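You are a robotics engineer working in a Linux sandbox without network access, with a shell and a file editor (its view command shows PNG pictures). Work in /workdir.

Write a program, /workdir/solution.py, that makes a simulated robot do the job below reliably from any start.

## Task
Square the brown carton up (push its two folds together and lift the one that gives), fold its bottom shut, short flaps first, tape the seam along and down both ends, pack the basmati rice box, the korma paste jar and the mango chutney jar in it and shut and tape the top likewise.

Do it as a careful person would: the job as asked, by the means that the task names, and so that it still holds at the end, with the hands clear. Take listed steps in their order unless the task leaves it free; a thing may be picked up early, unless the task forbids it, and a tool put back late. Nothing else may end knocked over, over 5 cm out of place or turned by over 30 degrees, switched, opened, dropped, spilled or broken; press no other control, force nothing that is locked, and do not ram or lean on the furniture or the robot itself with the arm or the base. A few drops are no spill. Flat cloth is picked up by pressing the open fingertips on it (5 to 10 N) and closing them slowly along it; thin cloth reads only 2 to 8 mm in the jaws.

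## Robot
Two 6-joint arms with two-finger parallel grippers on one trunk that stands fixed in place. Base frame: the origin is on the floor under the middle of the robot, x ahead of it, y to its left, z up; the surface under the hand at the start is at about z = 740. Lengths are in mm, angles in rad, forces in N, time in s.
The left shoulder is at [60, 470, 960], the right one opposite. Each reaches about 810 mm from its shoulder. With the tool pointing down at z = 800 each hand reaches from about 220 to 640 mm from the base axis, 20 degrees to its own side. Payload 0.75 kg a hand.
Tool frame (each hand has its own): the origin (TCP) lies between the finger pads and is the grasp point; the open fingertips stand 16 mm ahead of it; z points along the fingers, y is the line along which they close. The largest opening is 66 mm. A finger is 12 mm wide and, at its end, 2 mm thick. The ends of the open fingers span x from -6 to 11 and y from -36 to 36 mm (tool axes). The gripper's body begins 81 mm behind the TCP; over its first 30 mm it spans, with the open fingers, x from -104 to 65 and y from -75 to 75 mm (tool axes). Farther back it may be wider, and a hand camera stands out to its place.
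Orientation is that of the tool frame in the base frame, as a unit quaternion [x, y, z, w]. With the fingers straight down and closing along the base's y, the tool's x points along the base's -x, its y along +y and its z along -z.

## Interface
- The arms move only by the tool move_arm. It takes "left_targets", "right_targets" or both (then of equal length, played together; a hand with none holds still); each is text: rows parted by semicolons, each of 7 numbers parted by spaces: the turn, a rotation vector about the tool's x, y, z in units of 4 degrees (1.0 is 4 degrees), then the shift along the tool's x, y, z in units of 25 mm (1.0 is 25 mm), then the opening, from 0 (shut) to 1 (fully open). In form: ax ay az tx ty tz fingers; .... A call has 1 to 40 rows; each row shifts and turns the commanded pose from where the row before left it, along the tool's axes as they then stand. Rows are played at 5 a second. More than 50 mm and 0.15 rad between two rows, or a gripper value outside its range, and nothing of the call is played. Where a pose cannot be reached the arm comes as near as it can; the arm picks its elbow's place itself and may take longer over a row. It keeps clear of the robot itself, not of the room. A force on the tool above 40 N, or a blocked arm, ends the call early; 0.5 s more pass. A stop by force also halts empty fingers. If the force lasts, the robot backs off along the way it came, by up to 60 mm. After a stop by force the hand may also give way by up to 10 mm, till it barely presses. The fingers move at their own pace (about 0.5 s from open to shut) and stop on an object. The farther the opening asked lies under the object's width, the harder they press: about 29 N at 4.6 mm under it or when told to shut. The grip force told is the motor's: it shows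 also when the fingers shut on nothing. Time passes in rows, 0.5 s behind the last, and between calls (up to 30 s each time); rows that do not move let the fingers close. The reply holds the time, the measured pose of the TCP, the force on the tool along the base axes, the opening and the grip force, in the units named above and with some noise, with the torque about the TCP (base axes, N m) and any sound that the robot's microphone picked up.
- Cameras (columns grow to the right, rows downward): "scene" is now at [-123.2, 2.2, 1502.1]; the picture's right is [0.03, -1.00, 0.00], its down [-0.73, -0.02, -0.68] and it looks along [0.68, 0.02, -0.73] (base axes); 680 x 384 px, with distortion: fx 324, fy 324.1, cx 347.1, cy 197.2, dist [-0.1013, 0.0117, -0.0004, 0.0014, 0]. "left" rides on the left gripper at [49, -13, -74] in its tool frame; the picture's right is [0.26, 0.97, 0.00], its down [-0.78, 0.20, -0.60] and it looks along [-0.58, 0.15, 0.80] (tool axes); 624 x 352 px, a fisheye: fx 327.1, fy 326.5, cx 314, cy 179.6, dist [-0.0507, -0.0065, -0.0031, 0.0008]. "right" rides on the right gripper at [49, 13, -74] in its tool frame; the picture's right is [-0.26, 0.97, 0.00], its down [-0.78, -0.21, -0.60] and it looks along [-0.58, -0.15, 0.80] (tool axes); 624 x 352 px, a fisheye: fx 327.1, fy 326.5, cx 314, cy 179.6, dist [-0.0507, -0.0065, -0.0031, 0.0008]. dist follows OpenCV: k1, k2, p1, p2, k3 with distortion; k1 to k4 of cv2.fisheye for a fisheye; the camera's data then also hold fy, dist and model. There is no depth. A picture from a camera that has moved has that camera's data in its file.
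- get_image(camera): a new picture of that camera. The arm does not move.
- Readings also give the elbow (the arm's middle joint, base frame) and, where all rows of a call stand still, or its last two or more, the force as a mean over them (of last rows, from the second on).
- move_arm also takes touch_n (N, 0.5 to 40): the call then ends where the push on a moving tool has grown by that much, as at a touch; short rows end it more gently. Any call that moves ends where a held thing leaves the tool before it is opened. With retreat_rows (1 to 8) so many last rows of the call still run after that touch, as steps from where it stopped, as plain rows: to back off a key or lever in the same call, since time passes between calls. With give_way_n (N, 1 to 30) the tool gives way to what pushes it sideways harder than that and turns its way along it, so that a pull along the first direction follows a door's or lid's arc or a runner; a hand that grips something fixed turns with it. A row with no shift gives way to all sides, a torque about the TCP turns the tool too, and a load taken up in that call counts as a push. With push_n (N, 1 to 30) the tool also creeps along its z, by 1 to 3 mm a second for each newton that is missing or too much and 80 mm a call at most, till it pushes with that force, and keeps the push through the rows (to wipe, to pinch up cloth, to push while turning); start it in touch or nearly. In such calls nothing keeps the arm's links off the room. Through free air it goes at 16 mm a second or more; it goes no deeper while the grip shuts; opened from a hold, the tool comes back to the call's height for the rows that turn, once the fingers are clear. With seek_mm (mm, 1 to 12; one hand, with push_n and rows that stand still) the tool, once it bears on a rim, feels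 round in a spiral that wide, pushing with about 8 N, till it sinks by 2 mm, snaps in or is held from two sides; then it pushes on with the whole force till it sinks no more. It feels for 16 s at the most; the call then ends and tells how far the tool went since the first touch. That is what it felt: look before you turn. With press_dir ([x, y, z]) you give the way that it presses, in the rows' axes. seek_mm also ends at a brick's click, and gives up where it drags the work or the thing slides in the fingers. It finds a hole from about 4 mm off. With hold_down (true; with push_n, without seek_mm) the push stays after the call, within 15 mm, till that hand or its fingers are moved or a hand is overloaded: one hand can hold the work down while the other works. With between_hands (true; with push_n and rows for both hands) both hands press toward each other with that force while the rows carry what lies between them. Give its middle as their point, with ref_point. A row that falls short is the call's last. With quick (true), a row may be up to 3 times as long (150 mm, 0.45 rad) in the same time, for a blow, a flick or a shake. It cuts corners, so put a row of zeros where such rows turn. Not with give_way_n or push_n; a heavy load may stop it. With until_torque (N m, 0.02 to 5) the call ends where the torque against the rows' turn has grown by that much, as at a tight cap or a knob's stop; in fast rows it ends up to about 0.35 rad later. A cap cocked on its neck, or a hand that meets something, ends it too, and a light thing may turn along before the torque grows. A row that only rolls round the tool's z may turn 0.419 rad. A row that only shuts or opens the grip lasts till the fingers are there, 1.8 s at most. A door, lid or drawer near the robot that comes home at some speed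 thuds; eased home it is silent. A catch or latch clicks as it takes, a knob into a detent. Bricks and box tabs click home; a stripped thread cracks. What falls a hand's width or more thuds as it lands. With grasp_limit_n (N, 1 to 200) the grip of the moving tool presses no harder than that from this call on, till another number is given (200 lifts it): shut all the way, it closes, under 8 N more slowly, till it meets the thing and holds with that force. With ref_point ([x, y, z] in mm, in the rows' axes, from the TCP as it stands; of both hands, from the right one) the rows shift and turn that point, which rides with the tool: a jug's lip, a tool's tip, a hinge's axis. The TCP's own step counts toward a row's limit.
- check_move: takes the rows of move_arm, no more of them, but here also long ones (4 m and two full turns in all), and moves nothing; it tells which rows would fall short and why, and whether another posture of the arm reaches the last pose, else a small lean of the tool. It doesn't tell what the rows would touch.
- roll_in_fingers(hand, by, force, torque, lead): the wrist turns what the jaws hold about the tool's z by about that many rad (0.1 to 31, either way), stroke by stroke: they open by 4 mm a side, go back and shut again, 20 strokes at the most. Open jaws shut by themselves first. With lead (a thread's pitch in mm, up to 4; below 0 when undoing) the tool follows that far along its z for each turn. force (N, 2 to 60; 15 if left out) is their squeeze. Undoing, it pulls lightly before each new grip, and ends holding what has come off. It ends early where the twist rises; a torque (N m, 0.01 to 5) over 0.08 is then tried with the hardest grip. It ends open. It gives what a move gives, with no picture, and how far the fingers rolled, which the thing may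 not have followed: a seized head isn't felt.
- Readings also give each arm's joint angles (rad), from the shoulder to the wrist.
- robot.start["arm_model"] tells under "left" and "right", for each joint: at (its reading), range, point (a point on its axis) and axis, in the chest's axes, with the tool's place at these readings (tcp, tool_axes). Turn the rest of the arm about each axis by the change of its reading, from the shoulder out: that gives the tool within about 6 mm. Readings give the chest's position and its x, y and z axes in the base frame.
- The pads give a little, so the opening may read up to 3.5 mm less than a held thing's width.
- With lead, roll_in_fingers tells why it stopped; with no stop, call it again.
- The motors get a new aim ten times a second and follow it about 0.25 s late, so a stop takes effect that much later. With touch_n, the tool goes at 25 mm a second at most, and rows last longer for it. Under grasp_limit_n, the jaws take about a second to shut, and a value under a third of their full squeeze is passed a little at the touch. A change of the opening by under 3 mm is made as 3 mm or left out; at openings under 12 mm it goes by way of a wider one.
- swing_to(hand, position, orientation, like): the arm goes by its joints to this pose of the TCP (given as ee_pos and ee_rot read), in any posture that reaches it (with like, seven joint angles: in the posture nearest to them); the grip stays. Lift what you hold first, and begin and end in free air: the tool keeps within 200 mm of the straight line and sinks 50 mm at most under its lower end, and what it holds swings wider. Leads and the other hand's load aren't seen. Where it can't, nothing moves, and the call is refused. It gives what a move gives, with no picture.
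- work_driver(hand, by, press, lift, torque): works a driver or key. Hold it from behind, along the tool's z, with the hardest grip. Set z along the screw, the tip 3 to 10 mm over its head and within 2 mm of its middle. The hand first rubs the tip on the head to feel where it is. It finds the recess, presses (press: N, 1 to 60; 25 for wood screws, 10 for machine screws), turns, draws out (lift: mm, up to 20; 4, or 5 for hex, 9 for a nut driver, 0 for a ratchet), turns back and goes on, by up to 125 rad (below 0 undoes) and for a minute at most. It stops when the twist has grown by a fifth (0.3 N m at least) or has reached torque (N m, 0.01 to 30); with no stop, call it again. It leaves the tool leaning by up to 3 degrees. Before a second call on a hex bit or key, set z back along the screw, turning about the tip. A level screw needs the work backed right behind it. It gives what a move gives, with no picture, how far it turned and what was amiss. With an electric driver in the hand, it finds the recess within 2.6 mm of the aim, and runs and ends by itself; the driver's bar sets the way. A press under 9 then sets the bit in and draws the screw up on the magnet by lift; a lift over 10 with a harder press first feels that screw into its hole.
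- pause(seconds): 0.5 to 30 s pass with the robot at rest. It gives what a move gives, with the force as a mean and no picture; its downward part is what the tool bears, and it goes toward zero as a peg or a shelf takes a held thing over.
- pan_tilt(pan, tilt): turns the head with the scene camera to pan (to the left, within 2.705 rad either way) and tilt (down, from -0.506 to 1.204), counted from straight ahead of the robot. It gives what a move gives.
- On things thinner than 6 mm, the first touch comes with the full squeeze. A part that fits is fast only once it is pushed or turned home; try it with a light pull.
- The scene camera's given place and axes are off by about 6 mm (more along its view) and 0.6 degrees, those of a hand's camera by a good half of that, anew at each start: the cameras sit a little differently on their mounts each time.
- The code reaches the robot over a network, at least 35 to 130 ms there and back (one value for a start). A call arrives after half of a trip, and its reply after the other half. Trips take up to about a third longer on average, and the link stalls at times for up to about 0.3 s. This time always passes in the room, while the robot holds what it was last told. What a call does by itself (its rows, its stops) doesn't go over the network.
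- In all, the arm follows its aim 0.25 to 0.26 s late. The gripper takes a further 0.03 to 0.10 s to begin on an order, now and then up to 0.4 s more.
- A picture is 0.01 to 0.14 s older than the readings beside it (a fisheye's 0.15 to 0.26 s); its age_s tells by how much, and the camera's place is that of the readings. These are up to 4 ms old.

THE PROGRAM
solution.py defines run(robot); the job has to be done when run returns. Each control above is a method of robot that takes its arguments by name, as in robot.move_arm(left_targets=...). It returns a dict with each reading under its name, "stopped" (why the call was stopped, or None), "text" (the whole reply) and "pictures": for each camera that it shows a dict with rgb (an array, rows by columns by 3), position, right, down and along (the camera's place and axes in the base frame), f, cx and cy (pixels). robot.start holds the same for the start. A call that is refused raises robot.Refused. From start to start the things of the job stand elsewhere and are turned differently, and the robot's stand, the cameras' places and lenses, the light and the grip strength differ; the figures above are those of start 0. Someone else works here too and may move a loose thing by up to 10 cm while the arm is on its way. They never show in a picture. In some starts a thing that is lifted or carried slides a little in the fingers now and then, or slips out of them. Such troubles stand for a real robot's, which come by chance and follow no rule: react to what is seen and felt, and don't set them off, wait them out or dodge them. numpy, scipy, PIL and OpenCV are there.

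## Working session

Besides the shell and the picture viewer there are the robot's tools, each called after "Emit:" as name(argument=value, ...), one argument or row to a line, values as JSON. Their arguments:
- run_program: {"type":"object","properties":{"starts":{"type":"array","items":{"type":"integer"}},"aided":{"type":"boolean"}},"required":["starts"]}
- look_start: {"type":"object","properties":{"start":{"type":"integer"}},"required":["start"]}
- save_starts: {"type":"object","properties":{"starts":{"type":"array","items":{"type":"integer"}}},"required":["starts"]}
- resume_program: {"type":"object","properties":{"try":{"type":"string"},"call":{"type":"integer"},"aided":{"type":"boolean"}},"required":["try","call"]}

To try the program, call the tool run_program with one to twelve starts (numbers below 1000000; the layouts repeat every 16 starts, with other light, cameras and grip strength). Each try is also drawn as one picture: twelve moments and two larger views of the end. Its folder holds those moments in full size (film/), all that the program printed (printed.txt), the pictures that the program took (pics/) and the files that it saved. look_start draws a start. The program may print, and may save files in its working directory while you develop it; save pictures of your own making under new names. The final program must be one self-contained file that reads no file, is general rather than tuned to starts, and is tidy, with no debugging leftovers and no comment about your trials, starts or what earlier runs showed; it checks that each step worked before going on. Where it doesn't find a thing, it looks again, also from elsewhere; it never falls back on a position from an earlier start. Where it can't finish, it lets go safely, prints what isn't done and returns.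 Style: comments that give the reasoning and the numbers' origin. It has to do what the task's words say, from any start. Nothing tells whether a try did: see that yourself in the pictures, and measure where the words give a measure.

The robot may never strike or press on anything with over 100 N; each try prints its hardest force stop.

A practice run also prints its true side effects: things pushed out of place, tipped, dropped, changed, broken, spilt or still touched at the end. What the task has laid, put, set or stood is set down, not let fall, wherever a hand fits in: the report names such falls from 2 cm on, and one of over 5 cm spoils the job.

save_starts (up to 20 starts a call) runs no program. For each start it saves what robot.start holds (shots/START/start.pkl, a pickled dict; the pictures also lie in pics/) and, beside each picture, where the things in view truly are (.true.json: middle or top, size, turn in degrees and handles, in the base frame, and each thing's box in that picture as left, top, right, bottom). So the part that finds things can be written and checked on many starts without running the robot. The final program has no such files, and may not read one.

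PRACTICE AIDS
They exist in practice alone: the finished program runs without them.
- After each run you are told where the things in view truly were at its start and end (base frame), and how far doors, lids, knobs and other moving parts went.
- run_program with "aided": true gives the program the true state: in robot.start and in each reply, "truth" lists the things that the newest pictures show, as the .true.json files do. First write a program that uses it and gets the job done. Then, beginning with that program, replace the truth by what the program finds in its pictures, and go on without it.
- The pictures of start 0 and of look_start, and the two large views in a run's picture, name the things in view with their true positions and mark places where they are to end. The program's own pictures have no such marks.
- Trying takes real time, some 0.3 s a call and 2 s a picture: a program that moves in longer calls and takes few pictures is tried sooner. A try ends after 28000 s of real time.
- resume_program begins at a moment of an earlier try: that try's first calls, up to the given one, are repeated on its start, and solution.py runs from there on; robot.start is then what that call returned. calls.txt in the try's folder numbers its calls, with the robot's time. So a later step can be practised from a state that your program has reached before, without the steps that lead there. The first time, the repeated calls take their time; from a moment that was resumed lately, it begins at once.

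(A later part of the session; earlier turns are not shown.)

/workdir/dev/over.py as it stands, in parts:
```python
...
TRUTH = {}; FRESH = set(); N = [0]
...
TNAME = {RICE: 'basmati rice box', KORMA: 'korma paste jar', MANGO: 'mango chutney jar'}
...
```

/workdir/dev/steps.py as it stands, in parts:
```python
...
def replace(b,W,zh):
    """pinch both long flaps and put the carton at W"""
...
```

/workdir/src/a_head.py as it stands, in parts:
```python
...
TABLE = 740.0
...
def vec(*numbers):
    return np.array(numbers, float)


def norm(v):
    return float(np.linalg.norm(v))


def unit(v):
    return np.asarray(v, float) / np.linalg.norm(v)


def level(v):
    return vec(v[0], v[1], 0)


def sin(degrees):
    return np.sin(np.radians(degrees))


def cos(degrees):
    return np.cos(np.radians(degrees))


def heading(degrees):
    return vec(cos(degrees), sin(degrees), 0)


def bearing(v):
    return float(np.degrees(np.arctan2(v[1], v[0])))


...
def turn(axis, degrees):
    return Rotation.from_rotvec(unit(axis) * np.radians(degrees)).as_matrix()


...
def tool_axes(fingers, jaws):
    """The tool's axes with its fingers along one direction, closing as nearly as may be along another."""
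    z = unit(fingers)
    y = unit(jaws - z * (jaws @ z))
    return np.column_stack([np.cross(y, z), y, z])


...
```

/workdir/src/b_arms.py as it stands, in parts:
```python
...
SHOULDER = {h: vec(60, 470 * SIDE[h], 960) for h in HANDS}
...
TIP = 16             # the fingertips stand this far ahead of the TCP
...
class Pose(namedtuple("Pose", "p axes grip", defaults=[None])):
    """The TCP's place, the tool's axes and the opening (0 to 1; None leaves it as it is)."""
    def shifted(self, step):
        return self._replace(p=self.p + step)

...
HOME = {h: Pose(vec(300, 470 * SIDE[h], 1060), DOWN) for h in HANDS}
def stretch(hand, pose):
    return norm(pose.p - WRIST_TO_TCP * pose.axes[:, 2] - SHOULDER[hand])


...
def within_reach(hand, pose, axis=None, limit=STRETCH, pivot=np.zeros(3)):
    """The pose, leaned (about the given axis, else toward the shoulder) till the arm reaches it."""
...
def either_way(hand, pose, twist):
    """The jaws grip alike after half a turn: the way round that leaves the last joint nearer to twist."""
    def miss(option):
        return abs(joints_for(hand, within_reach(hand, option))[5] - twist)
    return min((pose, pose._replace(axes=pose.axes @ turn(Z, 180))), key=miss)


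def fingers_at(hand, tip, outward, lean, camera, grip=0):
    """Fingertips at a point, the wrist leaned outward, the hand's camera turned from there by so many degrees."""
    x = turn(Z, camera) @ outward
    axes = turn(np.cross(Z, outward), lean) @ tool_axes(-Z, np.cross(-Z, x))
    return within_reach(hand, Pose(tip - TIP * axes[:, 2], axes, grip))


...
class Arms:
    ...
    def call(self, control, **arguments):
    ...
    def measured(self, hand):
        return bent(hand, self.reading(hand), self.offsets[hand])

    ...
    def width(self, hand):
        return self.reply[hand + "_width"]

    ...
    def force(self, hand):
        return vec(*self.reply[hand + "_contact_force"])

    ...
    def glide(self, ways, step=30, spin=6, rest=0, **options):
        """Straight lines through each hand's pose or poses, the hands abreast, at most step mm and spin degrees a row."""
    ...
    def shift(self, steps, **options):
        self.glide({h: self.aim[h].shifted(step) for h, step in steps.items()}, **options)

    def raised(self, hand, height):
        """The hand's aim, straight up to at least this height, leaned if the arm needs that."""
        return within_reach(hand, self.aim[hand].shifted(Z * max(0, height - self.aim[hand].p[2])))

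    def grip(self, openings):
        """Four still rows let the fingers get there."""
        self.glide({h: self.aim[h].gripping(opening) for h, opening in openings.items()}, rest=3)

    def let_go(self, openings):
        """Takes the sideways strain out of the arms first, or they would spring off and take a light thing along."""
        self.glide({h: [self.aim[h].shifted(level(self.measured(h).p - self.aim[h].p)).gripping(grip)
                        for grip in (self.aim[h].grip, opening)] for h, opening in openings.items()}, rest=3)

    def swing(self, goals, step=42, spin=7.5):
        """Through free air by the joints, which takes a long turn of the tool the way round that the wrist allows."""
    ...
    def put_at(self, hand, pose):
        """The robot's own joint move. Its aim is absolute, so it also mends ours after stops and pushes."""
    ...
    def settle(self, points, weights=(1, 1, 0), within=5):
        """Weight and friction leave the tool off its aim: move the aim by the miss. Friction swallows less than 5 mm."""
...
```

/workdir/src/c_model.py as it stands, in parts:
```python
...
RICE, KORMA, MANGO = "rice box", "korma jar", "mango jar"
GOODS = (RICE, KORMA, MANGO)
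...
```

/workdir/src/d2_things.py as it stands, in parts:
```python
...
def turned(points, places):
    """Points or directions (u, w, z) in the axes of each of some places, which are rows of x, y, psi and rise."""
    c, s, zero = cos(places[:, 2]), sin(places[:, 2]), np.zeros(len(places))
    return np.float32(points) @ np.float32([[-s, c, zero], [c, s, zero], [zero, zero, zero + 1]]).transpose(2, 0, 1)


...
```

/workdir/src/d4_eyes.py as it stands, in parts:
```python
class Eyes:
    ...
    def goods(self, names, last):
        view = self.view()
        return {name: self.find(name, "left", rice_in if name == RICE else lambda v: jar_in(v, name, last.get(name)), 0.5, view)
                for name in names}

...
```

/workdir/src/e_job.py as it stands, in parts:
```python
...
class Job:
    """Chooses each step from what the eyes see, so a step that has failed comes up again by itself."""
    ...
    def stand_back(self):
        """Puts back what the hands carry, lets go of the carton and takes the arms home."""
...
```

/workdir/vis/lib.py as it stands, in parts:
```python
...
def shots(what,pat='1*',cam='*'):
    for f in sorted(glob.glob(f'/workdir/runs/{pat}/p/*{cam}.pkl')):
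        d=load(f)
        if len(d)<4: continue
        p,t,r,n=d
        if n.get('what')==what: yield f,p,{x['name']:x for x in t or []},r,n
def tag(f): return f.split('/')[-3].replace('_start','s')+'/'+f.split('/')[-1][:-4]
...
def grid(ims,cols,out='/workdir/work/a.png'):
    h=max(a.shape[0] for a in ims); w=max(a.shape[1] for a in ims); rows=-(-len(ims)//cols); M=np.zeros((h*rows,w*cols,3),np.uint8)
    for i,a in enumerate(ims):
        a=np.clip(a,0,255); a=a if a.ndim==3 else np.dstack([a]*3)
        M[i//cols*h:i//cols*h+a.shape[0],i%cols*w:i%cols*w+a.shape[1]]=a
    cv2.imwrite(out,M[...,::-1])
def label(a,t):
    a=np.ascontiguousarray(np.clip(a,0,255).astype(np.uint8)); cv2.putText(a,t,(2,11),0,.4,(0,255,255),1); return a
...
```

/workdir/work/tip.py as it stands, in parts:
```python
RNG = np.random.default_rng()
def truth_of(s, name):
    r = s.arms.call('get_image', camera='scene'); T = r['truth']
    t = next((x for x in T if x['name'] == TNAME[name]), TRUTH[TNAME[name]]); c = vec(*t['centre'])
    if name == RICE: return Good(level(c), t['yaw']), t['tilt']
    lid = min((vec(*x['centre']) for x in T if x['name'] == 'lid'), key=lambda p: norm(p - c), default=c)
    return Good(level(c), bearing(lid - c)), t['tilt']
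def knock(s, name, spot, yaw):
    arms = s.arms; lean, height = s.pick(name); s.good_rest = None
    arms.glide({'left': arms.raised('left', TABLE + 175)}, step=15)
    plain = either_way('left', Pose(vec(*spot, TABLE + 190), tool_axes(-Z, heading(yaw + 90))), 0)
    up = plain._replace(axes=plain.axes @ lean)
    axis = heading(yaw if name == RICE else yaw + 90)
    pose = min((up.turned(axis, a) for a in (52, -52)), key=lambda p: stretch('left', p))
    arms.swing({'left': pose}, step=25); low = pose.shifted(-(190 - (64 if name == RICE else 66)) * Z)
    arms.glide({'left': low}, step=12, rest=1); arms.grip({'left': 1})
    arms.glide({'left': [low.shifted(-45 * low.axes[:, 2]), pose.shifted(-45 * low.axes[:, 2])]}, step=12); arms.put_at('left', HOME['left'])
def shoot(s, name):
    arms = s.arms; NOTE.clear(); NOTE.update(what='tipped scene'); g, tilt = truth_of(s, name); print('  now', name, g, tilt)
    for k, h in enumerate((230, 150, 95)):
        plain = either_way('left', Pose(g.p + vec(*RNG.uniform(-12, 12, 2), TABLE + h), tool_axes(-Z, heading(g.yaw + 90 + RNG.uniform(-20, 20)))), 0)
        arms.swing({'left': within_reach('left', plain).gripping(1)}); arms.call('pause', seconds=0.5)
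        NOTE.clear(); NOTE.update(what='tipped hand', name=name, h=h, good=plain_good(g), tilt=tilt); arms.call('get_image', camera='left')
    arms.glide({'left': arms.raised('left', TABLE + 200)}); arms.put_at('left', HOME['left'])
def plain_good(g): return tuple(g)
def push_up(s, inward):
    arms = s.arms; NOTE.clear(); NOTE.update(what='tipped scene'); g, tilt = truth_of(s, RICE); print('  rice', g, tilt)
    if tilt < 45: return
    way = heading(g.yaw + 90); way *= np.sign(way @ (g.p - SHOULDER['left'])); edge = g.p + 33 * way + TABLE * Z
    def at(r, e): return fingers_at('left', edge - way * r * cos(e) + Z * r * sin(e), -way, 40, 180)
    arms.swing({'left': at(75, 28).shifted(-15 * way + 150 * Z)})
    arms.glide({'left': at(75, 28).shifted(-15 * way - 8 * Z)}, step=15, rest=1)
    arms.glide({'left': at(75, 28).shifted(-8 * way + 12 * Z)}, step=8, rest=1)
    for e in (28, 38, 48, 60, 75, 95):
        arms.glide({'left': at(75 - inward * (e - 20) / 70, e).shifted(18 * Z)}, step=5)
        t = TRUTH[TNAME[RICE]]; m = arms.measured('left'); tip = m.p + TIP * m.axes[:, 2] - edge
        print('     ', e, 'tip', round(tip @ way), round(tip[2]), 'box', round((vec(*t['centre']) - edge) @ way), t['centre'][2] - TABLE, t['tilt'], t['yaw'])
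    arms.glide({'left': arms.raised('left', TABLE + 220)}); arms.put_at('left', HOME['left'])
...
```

```bash
cd /workdir; grep -h "now\|rice\|tip \|fail\|!!" runs/141*/log.txt | cut -c1-150
```

```text
      rice box score 0.92
  now rice box Good(p=array([564., 284.,   0.]), yaw=39.0) 90
  now korma jar Good(p=array([615., 182.,   0.]), yaw=160.64921086212877) 90
  now mango jar Good(p=array([440., 254.,   0.]), yaw=91.90915243299638) 90
  rice Good(p=array([576., 324.,   0.]), yaw=41.0) 90
      28 tip -72 34 box -33 23.0 90 41.0
      38 tip -66 42 box -29 23.0 90 42.0
      48 tip -55 50 box -28 23.0 90 42.0
      60 tip -41 61 box -28 23.0 90 42.0
      75 tip -24 73 box -28 23.0 90 42.0
      95 tip 0 74 box -28 23.0 90 42.0
  rice Good(p=array([579., 320.,   0.]), yaw=42.0) 90
      28 tip -73 34 box -33 23.0 90 42.0
      38 tip -62 41 box -23 23.0 90 44.0
      48 tip -51 48 box -23 23.0 90 44.0
      60 tip -36 59 box -23 23.0 90 44.0
      75 tip -19 64 box -23 23.0 90 44.0
      95 tip -1 58 box -23 23.0 90 44.0
      rice box score 1.06
  now rice box Good(p=array([543., 182.,   0.]), yaw=87.0) 90
  now korma jar Good(p=array([383., 128.,   0.]), yaw=0.0) 90
  now mango jar Good(p=array([439.,  57.,   0.]), yaw=0.0) 92
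  rice Good(p=array([543., 182.,   0.]), yaw=87.0) 90
      28 tip -75 32 box -33 23.0 90 87.0
      38 tip -66 41 box -33 23.0 90 87.0
      48 tip -57 49 box -33 23.0 90 87.0
      60 tip -42 62 box -33 23.0 90 87.0
      75 tip -23 74 box -33 23.0 90 87.0
      95 tip 0 74 box -33 23.0 90 87.0
  rice Good(p=array([543., 182.,   0.]), yaw=87.0) 90
      28 tip -72 34 box -33 23.0 90 87.0
      38 tip -65 39 box -31 23.0 90 87.0
      48 tip -52 49 box -30 23.0 90 86.0
      60 tip -37 61 box -30 23.0 90 86.0
      75 tip -21 64 box -30 23.0 90 86.0
      95 tip -2 58 box -30 23.0 90 86.0
```

```bash
cd /workdir; cat > vis/tp1.py <<'E'
exec(open('/workdir/vis/lib.py').read())
ims=[]
for f,p,t,r,n in shots('tipped hand','141*'):
    if n['h']!=230: ims.append(label(cv2.resize(p['rgb'][:230,100:520],None,fx=.8,fy=.8),f"{tag(f)} {n['h']}"))
grid(ims,4)
E
python3 vis/tp1.py; grep -n "rice Good" -B3 runs/141_start64/log.txt | head -5 | cut -c1-100
```

```text
79-  [113] l [428  61 831] e[-1 -1 -4] F[ 1 -1  3] w66.0 | (404,-145) -9 t0 lw=2
80-  [116] l [424  64 914] e[ -4   2 -26] F[ 2 -3 -5] w66.0 | (404,-145) -9 t0 lw=2
81-  [117] l [ 302  470 1056] e[-127  408  116] F[ 8 -1  2] w66.0 | 
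82:  rice Good(p=array([543., 182.,   0.]), yaw=87.0) 90
--
```

View /workdir/work/a.png

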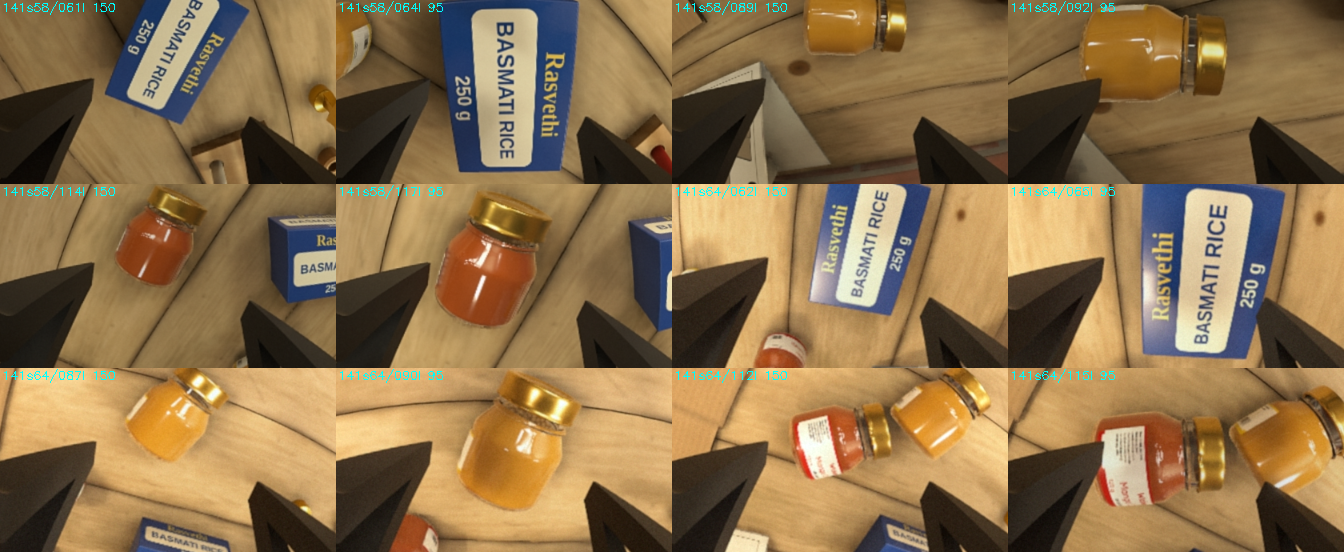

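```bash
cd /workdir; ls runs/141_start64/state; grep "goods 0" runs/141_start64/log.txt | cut -c1-200; python3 - <<'E'
s=open('/workdir/work/tip.py').read()
s=s[:s.index('def push_up')]+'''
OFF = vec(10, -2, 0)
def begin(s):
    NOTE.clear(); NOTE.update(what='tipped scene'); g, tilt = truth_of(s, RICE); g = g._replace(p=g.p + OFF); print('  rice', g, tilt)
    if tilt < 45:
        s.goods[RICE] = g; knock(s, RICE, (540, 185), 85); return begin(s)
    way = heading(g.yaw + 90); way *= np.sign(way @ (g.p - SHOULDER['left']))
    return way, g.p + 33 * way + TABLE * Z
def say(s, way, edge, *a):
    t = TRUTH[TNAME[RICE]]; m = s.arms.measured('left'); tip = m.p + TIP * m.axes[:, 2] - edge
    print('     ', *a, 'tip', round(tip @ way), round(tip[2]), 'box', round((vec(*t['centre']) + OFF - edge) @ way), t['centre'][2] - TABLE, t['tilt'], t['yaw'], s.arms.width('left'), s.arms.force('left'))
def push_rise(s):
    arms = s.arms; way, edge = begin(s)
    def at(x, z): return fingers_at('left', edge + way * x + Z * z, -way, 45, 180)
    arms.swing({'left': at(-85, 180)}); arms.glide({'left': at(-85, 14)}, step=15, rest=1)
    for x, z in ((-70, 30), (-60, 42), (-50, 54), (-40, 64), (-25, 72), (-5, 76), (15, 76), (35, 76)):
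        arms.glide({'left': at(x, z)}, step=5); say(s, way, edge, 'P')
    arms.glide({'left': arms.raised('left', TABLE + 220)}); arms.put_at('left', HOME['left'])
def drag_tilt(s):
    arms = s.arms; way, edge = begin(s); edge = edge - 66 * way; way = -way
    def at(x, z): return fingers_at('left', edge + way * x + Z * z, way, 20, 180)
    arms.swing({'left': at(-10, 180)}); arms.glide({'left': at(-10, 70)}, step=15, rest=1); arms.glide({'left': at(-10, 44)}, step=6, rest=1); say(s, way, edge, 'D')
    for a in (5, 20, 35, 50, 65, 80):
        arms.glide({'left': at(44 * sin(a), 44 * cos(a))}, step=5); say(s, way, edge, 'D')
    arms.glide({'left': arms.raised('left', TABLE + 220)}); arms.put_at('left', HOME['left'])
def wedge(s):
    arms = s.arms; way, edge = begin(s)
    plain = either_way('left', Pose(edge - 33 * way + (46 + TIP - 9) * Z, tool_axes(-Z, way), 1), 0)
    pivot = plain.axes.T @ (-34 * way) + TIP * Z
    def at(x, roll, up=0): return within_reach('left', plain.turned(np.cross(way, Z), roll, pivot).shifted(x * way + up * Z), way, pivot=TIP * Z)
    arms.swing({'left': at(-12, 20, 130)}); arms.glide({'left': at(-12, 20, 30)}, step=15, rest=1); arms.glide({'left': at(-12, 20, 4)}, step=8, rest=1); say(s, way, edge, 'W')
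    for q in ((8, 20, 4), (12, 10, 4), (16, 0, 4), (14, 0, -20)):
        arms.glide({'left': at(*q)}, step=4, spin=3, rest=1); say(s, way, edge, 'W')
    arms.grip({'left': 0}); say(s, way, edge, 'W'); arms.shift({'left': 50 * Z}, step=10, rest=1); say(s, way, edge, 'W'); arms.shift({'left': -50 * Z}, step=10, rest=1); arms.let_go({'left': 1})
    arms.glide({'left': arms.raised('left', TABLE + 220)}, step=12); say(s, way, edge, 'W'); arms.put_at('left', HOME['left'])
def tipping(s):
    for trial in (wedge, push_rise, drag_tilt):
        try: trial(s)
        except Setback as x: print('failed', x); s.stand_back()
    print('  rice', truth_of(s, RICE)); raise Enough
Job.tipping = tipping
Job.next_step = lambda s: s.tipping
'''
open('/workdir/work/tip2.py','w').write(s)
E
./bld from=141_start64@$(ls runs/141_start64/state | sort -n | tail -1 | cut -d. -f1) x=work/tip2.py
```

```text
3.pkl
39.pkl
   [41] goods 0.3s: r [610.2 146.    0. ] -12 err [11.2  0. ] -1 z 773 tilt 0 | k [394. 103.   0.] 0 err [10. -1.] 0 z 773 tilt 0 | m [481.  37.   0.] 0 err [ 1. -1.] 0 z 773 tilt 0
```

Emit:
resume_program(
  try="141_start64",
  call=117,
  aided=true,
)

```text
start 64: the program ran to its end; ended at 290 s after 42 calls; force stops 1, the hardest at 43 N; side effects: none; picture: runs/142_start64/film.png
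truly, at the start (base frame, mm): basmati rice box middle [599.0, 146.0, 773.0], turned 169.0 degrees; brown carton inside top [360.0, -138.0, 818.0], turned -99.0 degrees; korma paste jar middle [384.0, 104.0, 773.0], turned -155.0 degrees; mango chutney jar middle [480.0, 38.0, 773.0], turned 110.0 degrees; brown carton back wall middle [380.0, -293.0, 751.0], turned to 178.0 degrees (shut 90.0, open 0.0); brown carton back top flap middle [468.0, -308.0, 751.0], turned to 0.0 degrees (shut 90.0, open 0.0); brown carton back bottom flap middle [293.0, -279.0, 751.0], turned to 0.0 degrees (shut 90.0, open 0.0); lid middle [384.0, 104.0, 802.0], turned -155.0 degrees; brown carton left wall middle [410.0, -111.0, 748.0], turned to 2.0 degrees (shut 90.0, open 0.0); brown carton front top flap middle [492.0, -160.0, 742.0], turned to 0.0 degrees (shut 90.0, open 0.0); brown carton front bottom flap middle [317.0, -131.0, 742.0], turned to 0.0 degrees (shut 90.0, open 0.0); brown carton left top flap middle [494.0, -125.0, 748.0], turned to 0.0 degrees (shut 90.0, open 0.0); brown carton left bottom flap middle [326.0, -97.0, 748.0], turned to 0.0 degrees (shut 90.0, open 0.0); lid middle [480.0, 38.0, 802.0], turned 110.0 degrees; carton leaflet middle [699.0, -169.0, 873.0], turned -84.0 degrees; red tape gun middle [438.0, -523.0, 769.0], turned 1.0 degrees
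truly, at the end (base frame, mm): basmati rice box middle [577.0, 171.0, 773.0], turned 84.0 degrees; brown carton inside top [360.0, -138.0, 818.0], turned -99.0 degrees; korma paste jar middle [375.0, 112.0, 767.0], turned -115.0 degrees; mango chutney jar middle [450.0, 65.0, 767.0], turned 34.0 degrees; wooden bead middle [380.0, 480.0, 752.0], turned 90.0 degrees; wooden bead middle [380.0, 418.0, 752.0], turned 90.0 degrees; wooden bead middle [380.0, 356.0, 752.0], turned 90.0 degrees; red tape gun middle [438.0, -523.0, 769.0], turned 1.0 degrees; wooden bead middle [442.0, 449.0, 752.0], turned 90.0 degrees; brown carton right bottom flap middle [291.0, -314.0, 744.0], turned to -0.0 degrees (shut 90.0, open 0.0); wooden bead middle [442.0, 387.0, 752.0], turned 90.0 degrees; brown carton right wall middle [375.0, -328.0, 744.0], turned to 2.0 degrees (shut 90.0, open 0.0); brown carton back bottom flap middle [293.0, -279.0, 751.0], turned to 0.0 degrees (shut 90.0, open 0.0); brown carton back wall middle [380.0, -293.0, 751.0], turned to 178.0 degrees (shut 90.0, open 0.0); gold star middle [445.0, 295.0, 777.0], turned -90.0 degrees; red candle middle [532.0, 458.0, 773.0], turned 90.0 degrees
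truly, parts that move: brown carton back wall turns from 90 (shut) to 0 (open) degrees: 178 at the start, 178 to 178 on the way, 178 at the end; brown carton back top flap turns from 90 (shut) to 0 (open) degrees: 0 at the start, 0 to 0 on the way, 0 at the end; brown carton back bottom flap turns from 90 (shut) to 0 (open) degrees: 0 at the start, 0 to 0 on the way, 0 at the end; brown carton left wall turns from 90 (shut) to 0 (open) degrees: 2 at the start, 2 to 2 on the way, 2 at the end; brown carton front top flap turns from 90 (shut) to 0 (open) degrees: 0 at the start, 0 to 0 on the way, 0 at the end; brown carton front bottom flap turns from 90 (shut) to 0 (open) degrees: 0 at the start, 0 to 0 on the way, 0 at the end; brown carton left top flap turns from 90 (shut) to 0 (open) degrees: 0 at the start, 0 to 0 on the way, 0 at the end; brown carton left bottom flap turns from 90 (shut) to 0 (open) degrees: 0 at the start, 0 to 0 on the way, 0 at the end
```

```bash
cd /workdir; grep -h "rice G\|tip \|fail\|!!" runs/142*/log.txt | cut -c1-150
```

```text
  rice Good(p=array([553., 180.,   0.]), yaw=87.0) 90
      W tip -50 50 box -33 23.0 90 87.0 66.0 [ 1.1 -1.3  3.5]
      W tip -34 45 box -29 23.0 90 87.0 66.0 [-10.5   6.7   3.2]
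      W tip -28 41 box -24 23.0 90 86.0 66.0 [-13.4   8.6   4.2]
      W tip -19 46 box -18 28.0 81 86.0 66.0 [-15.9   7.7  13.1]
      W tip -13 45 box -13 29.0 79 86.0 66.0 [-20.6  10.8  28.5]
failed stopped in row 1 (left hand): the force on the tool passed its limit at 43 N (the readings are from after the stop); the commanded pose is now 
!! [49] stopped in row 1 (left hand): the force on the tool passed its limit at 43 N (the readings are from after the stop); the commanded pose is now
  rice Good(p=array([609., 167.,   0.]), yaw=84.0) 90
      P tip -78 13 box -33 23.0 90 84.0 0.0 [-4.7  1.  -0.9]
      P tip -72 18 box -29 23.0 90 84.0 0.0 [-1.1  0.2 -4.3]
      P tip -62 26 box -19 23.0 90 83.0 0.0 [-1.   0.  -5.6]
      P tip -52 36 box -9 23.0 90 83.0 0.0 [-1.1 -1.1 -6. ]
      P tip -32 57 box -6 23.0 90 83.0 0.0 [-5.9  4.3  1.4]
      P tip -11 66 box -6 23.0 90 83.0 0.0 [-8.8  7.6  3.3]
      P tip 9 65 box -6 23.0 90 83.0 0.0 [-11.2   6.6   3.1]
      P tip 29 63 box -6 23.0 90 83.0 0.0 [-11.5   7.9   3.1]
  rice Good(p=array([636., 164.,   0.]), yaw=83.0) 90
      D tip -11 47 box -34 23.0 90 83.0 0.0 [-1.   1.5  9.2]
      D tip -3 47 box -30 28.0 100 83.0 0.0 [13.4 -7.6  7.8]
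      D tip 7 47 box -24 33.0 112 83.0 0.0 [12.2 -6.7  9.6]
      D tip 18 45 box -18 36.0 121 83.0 0.0 [ 7.2 -4.5 13.8]
      D tip 24 43 box -13 38.0 129 83.0 0.0 [ 3.2 -0.3 18.3]
      D tip 25 43 box -12 39.0 131 83.0 0.0 [ 0.4 -0.2 24.6]
      D tip 22 43 box -14 38.0 128 83.0 0.0 [ 3.2 -0.3 31.6]
```

```bash
cd /workdir; python3 - <<'E'
s=open('/workdir/work/tip.py').read()
s=s[:s.index('def shoot')].replace("def truth_of(s, name):","def truth_of(s, name, cam='scene'):").replace("camera='scene'); T","camera=cam); T")+'''
def over(p, h):
    out = unit(level(p - SHOULDER['left'])); axes = turn(np.cross(out, Z), 25) @ tool_axes(-Z, np.cross(Z, out))
    return within_reach('left', Pose(level(p) + (TABLE + h) * Z, axes, 1))
def shoot(s, name, off):
    arms = s.arms; NOTE.clear(); NOTE.update(what='tipped scene', name=name); g, tilt = truth_of(s, name)
    arms.swing({'left': over(g.p + vec(*RNG.uniform(-20, 20, 2), 0), 170)}); arms.call('pause', seconds=0.5)
    NOTE.clear(); NOTE.update(what='tipped hand', name=name, h=170); g, tilt = truth_of(s, name, 'left'); g = g._replace(p=g.p + off); print('  now', name, g, tilt)
    if tilt > 45:
        way = -heading(g.yaw)
        if name == RICE: way = heading(g.yaw + 90); way *= -np.sign(way @ (g.p - SHOULDER['left']))
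        edge = g.p + 33 * way + TABLE * Z
        def at(x, z):
            tip = edge + way * x + Z * (z + (name != RICE) * 3)
            return within_reach('left', either_way('left', Pose(tip + TIP * Z, tool_axes(-Z, np.cross(Z, way)), 0.42), 0), pivot=TIP * Z)
        def say():
            t = TRUTH[TNAME[name]]; m = arms.measured('left'); tip = m.p + TIP * m.axes[:, 2] - edge
            return f"({tip @ way:.0f},{tip[2]:.0f})F{arms.force('left')[2]:.0f}:{(vec(*t['centre']) + off - edge) @ way:.0f}/{t['tilt']}"
        arms.swing({'left': at(-11, 150)}); arms.glide({'left': at(-11, 72)}, step=15, rest=1); arms.settle({'left': at(-11, 72).p}); d = arms.aim['left'].p - at(-11, 72).p
        out = []
        for q in ((-11, 43), (15, 43), (45, 33), (75, 30)):
            arms.glide({'left': at(*q).shifted(d)}, step=5, rest=1); out.append(say())
        print('      tip lean', round(np.degrees(np.arccos(-at(0, 43).axes[2, 2]))), *out)
    arms.glide({'left': arms.raised('left', TABLE + 200)}); arms.put_at('left', HOME['left'])
    NOTE.clear(); NOTE.update(what='tipped scene', name=name); print('  then', *truth_of(s, name))
def tipping(s):
    for name in GOODS:
        try:
            s.goods = s.eyes.goods([name], s.goods)
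            g = s.goods[name]; d = g.p - level(SHOULDER['left']); off = level(g.p - TRUTH[TNAME[name]]['centre'])
            knock(s, name, (g.p - unit(d) * max(0, norm(d) - 580))[:2], bearing(d) + RNG.uniform(-75, 75) + (90 if name == RICE else 0))
            shoot(s, name, off)
        except Setback as x: print('failed', x); s.stand_back()
    raise Enough
_next = Job.next_step
Job.tipping = tipping
Job.next_step = lambda s: _next(s) if not s.arms.offsets['left'].any() else s.tipping
'''
s=s.replace("key=lambda p: stretch('left', p))\n    arms.swing","key=lambda p: max(stretch('left', p), 560) + RNG.random())\n    arms.swing")
open('/workdir/work/tip3.py','w').write(s)
E
./bld x=work/tip3.py
```

```text
(no output)
```

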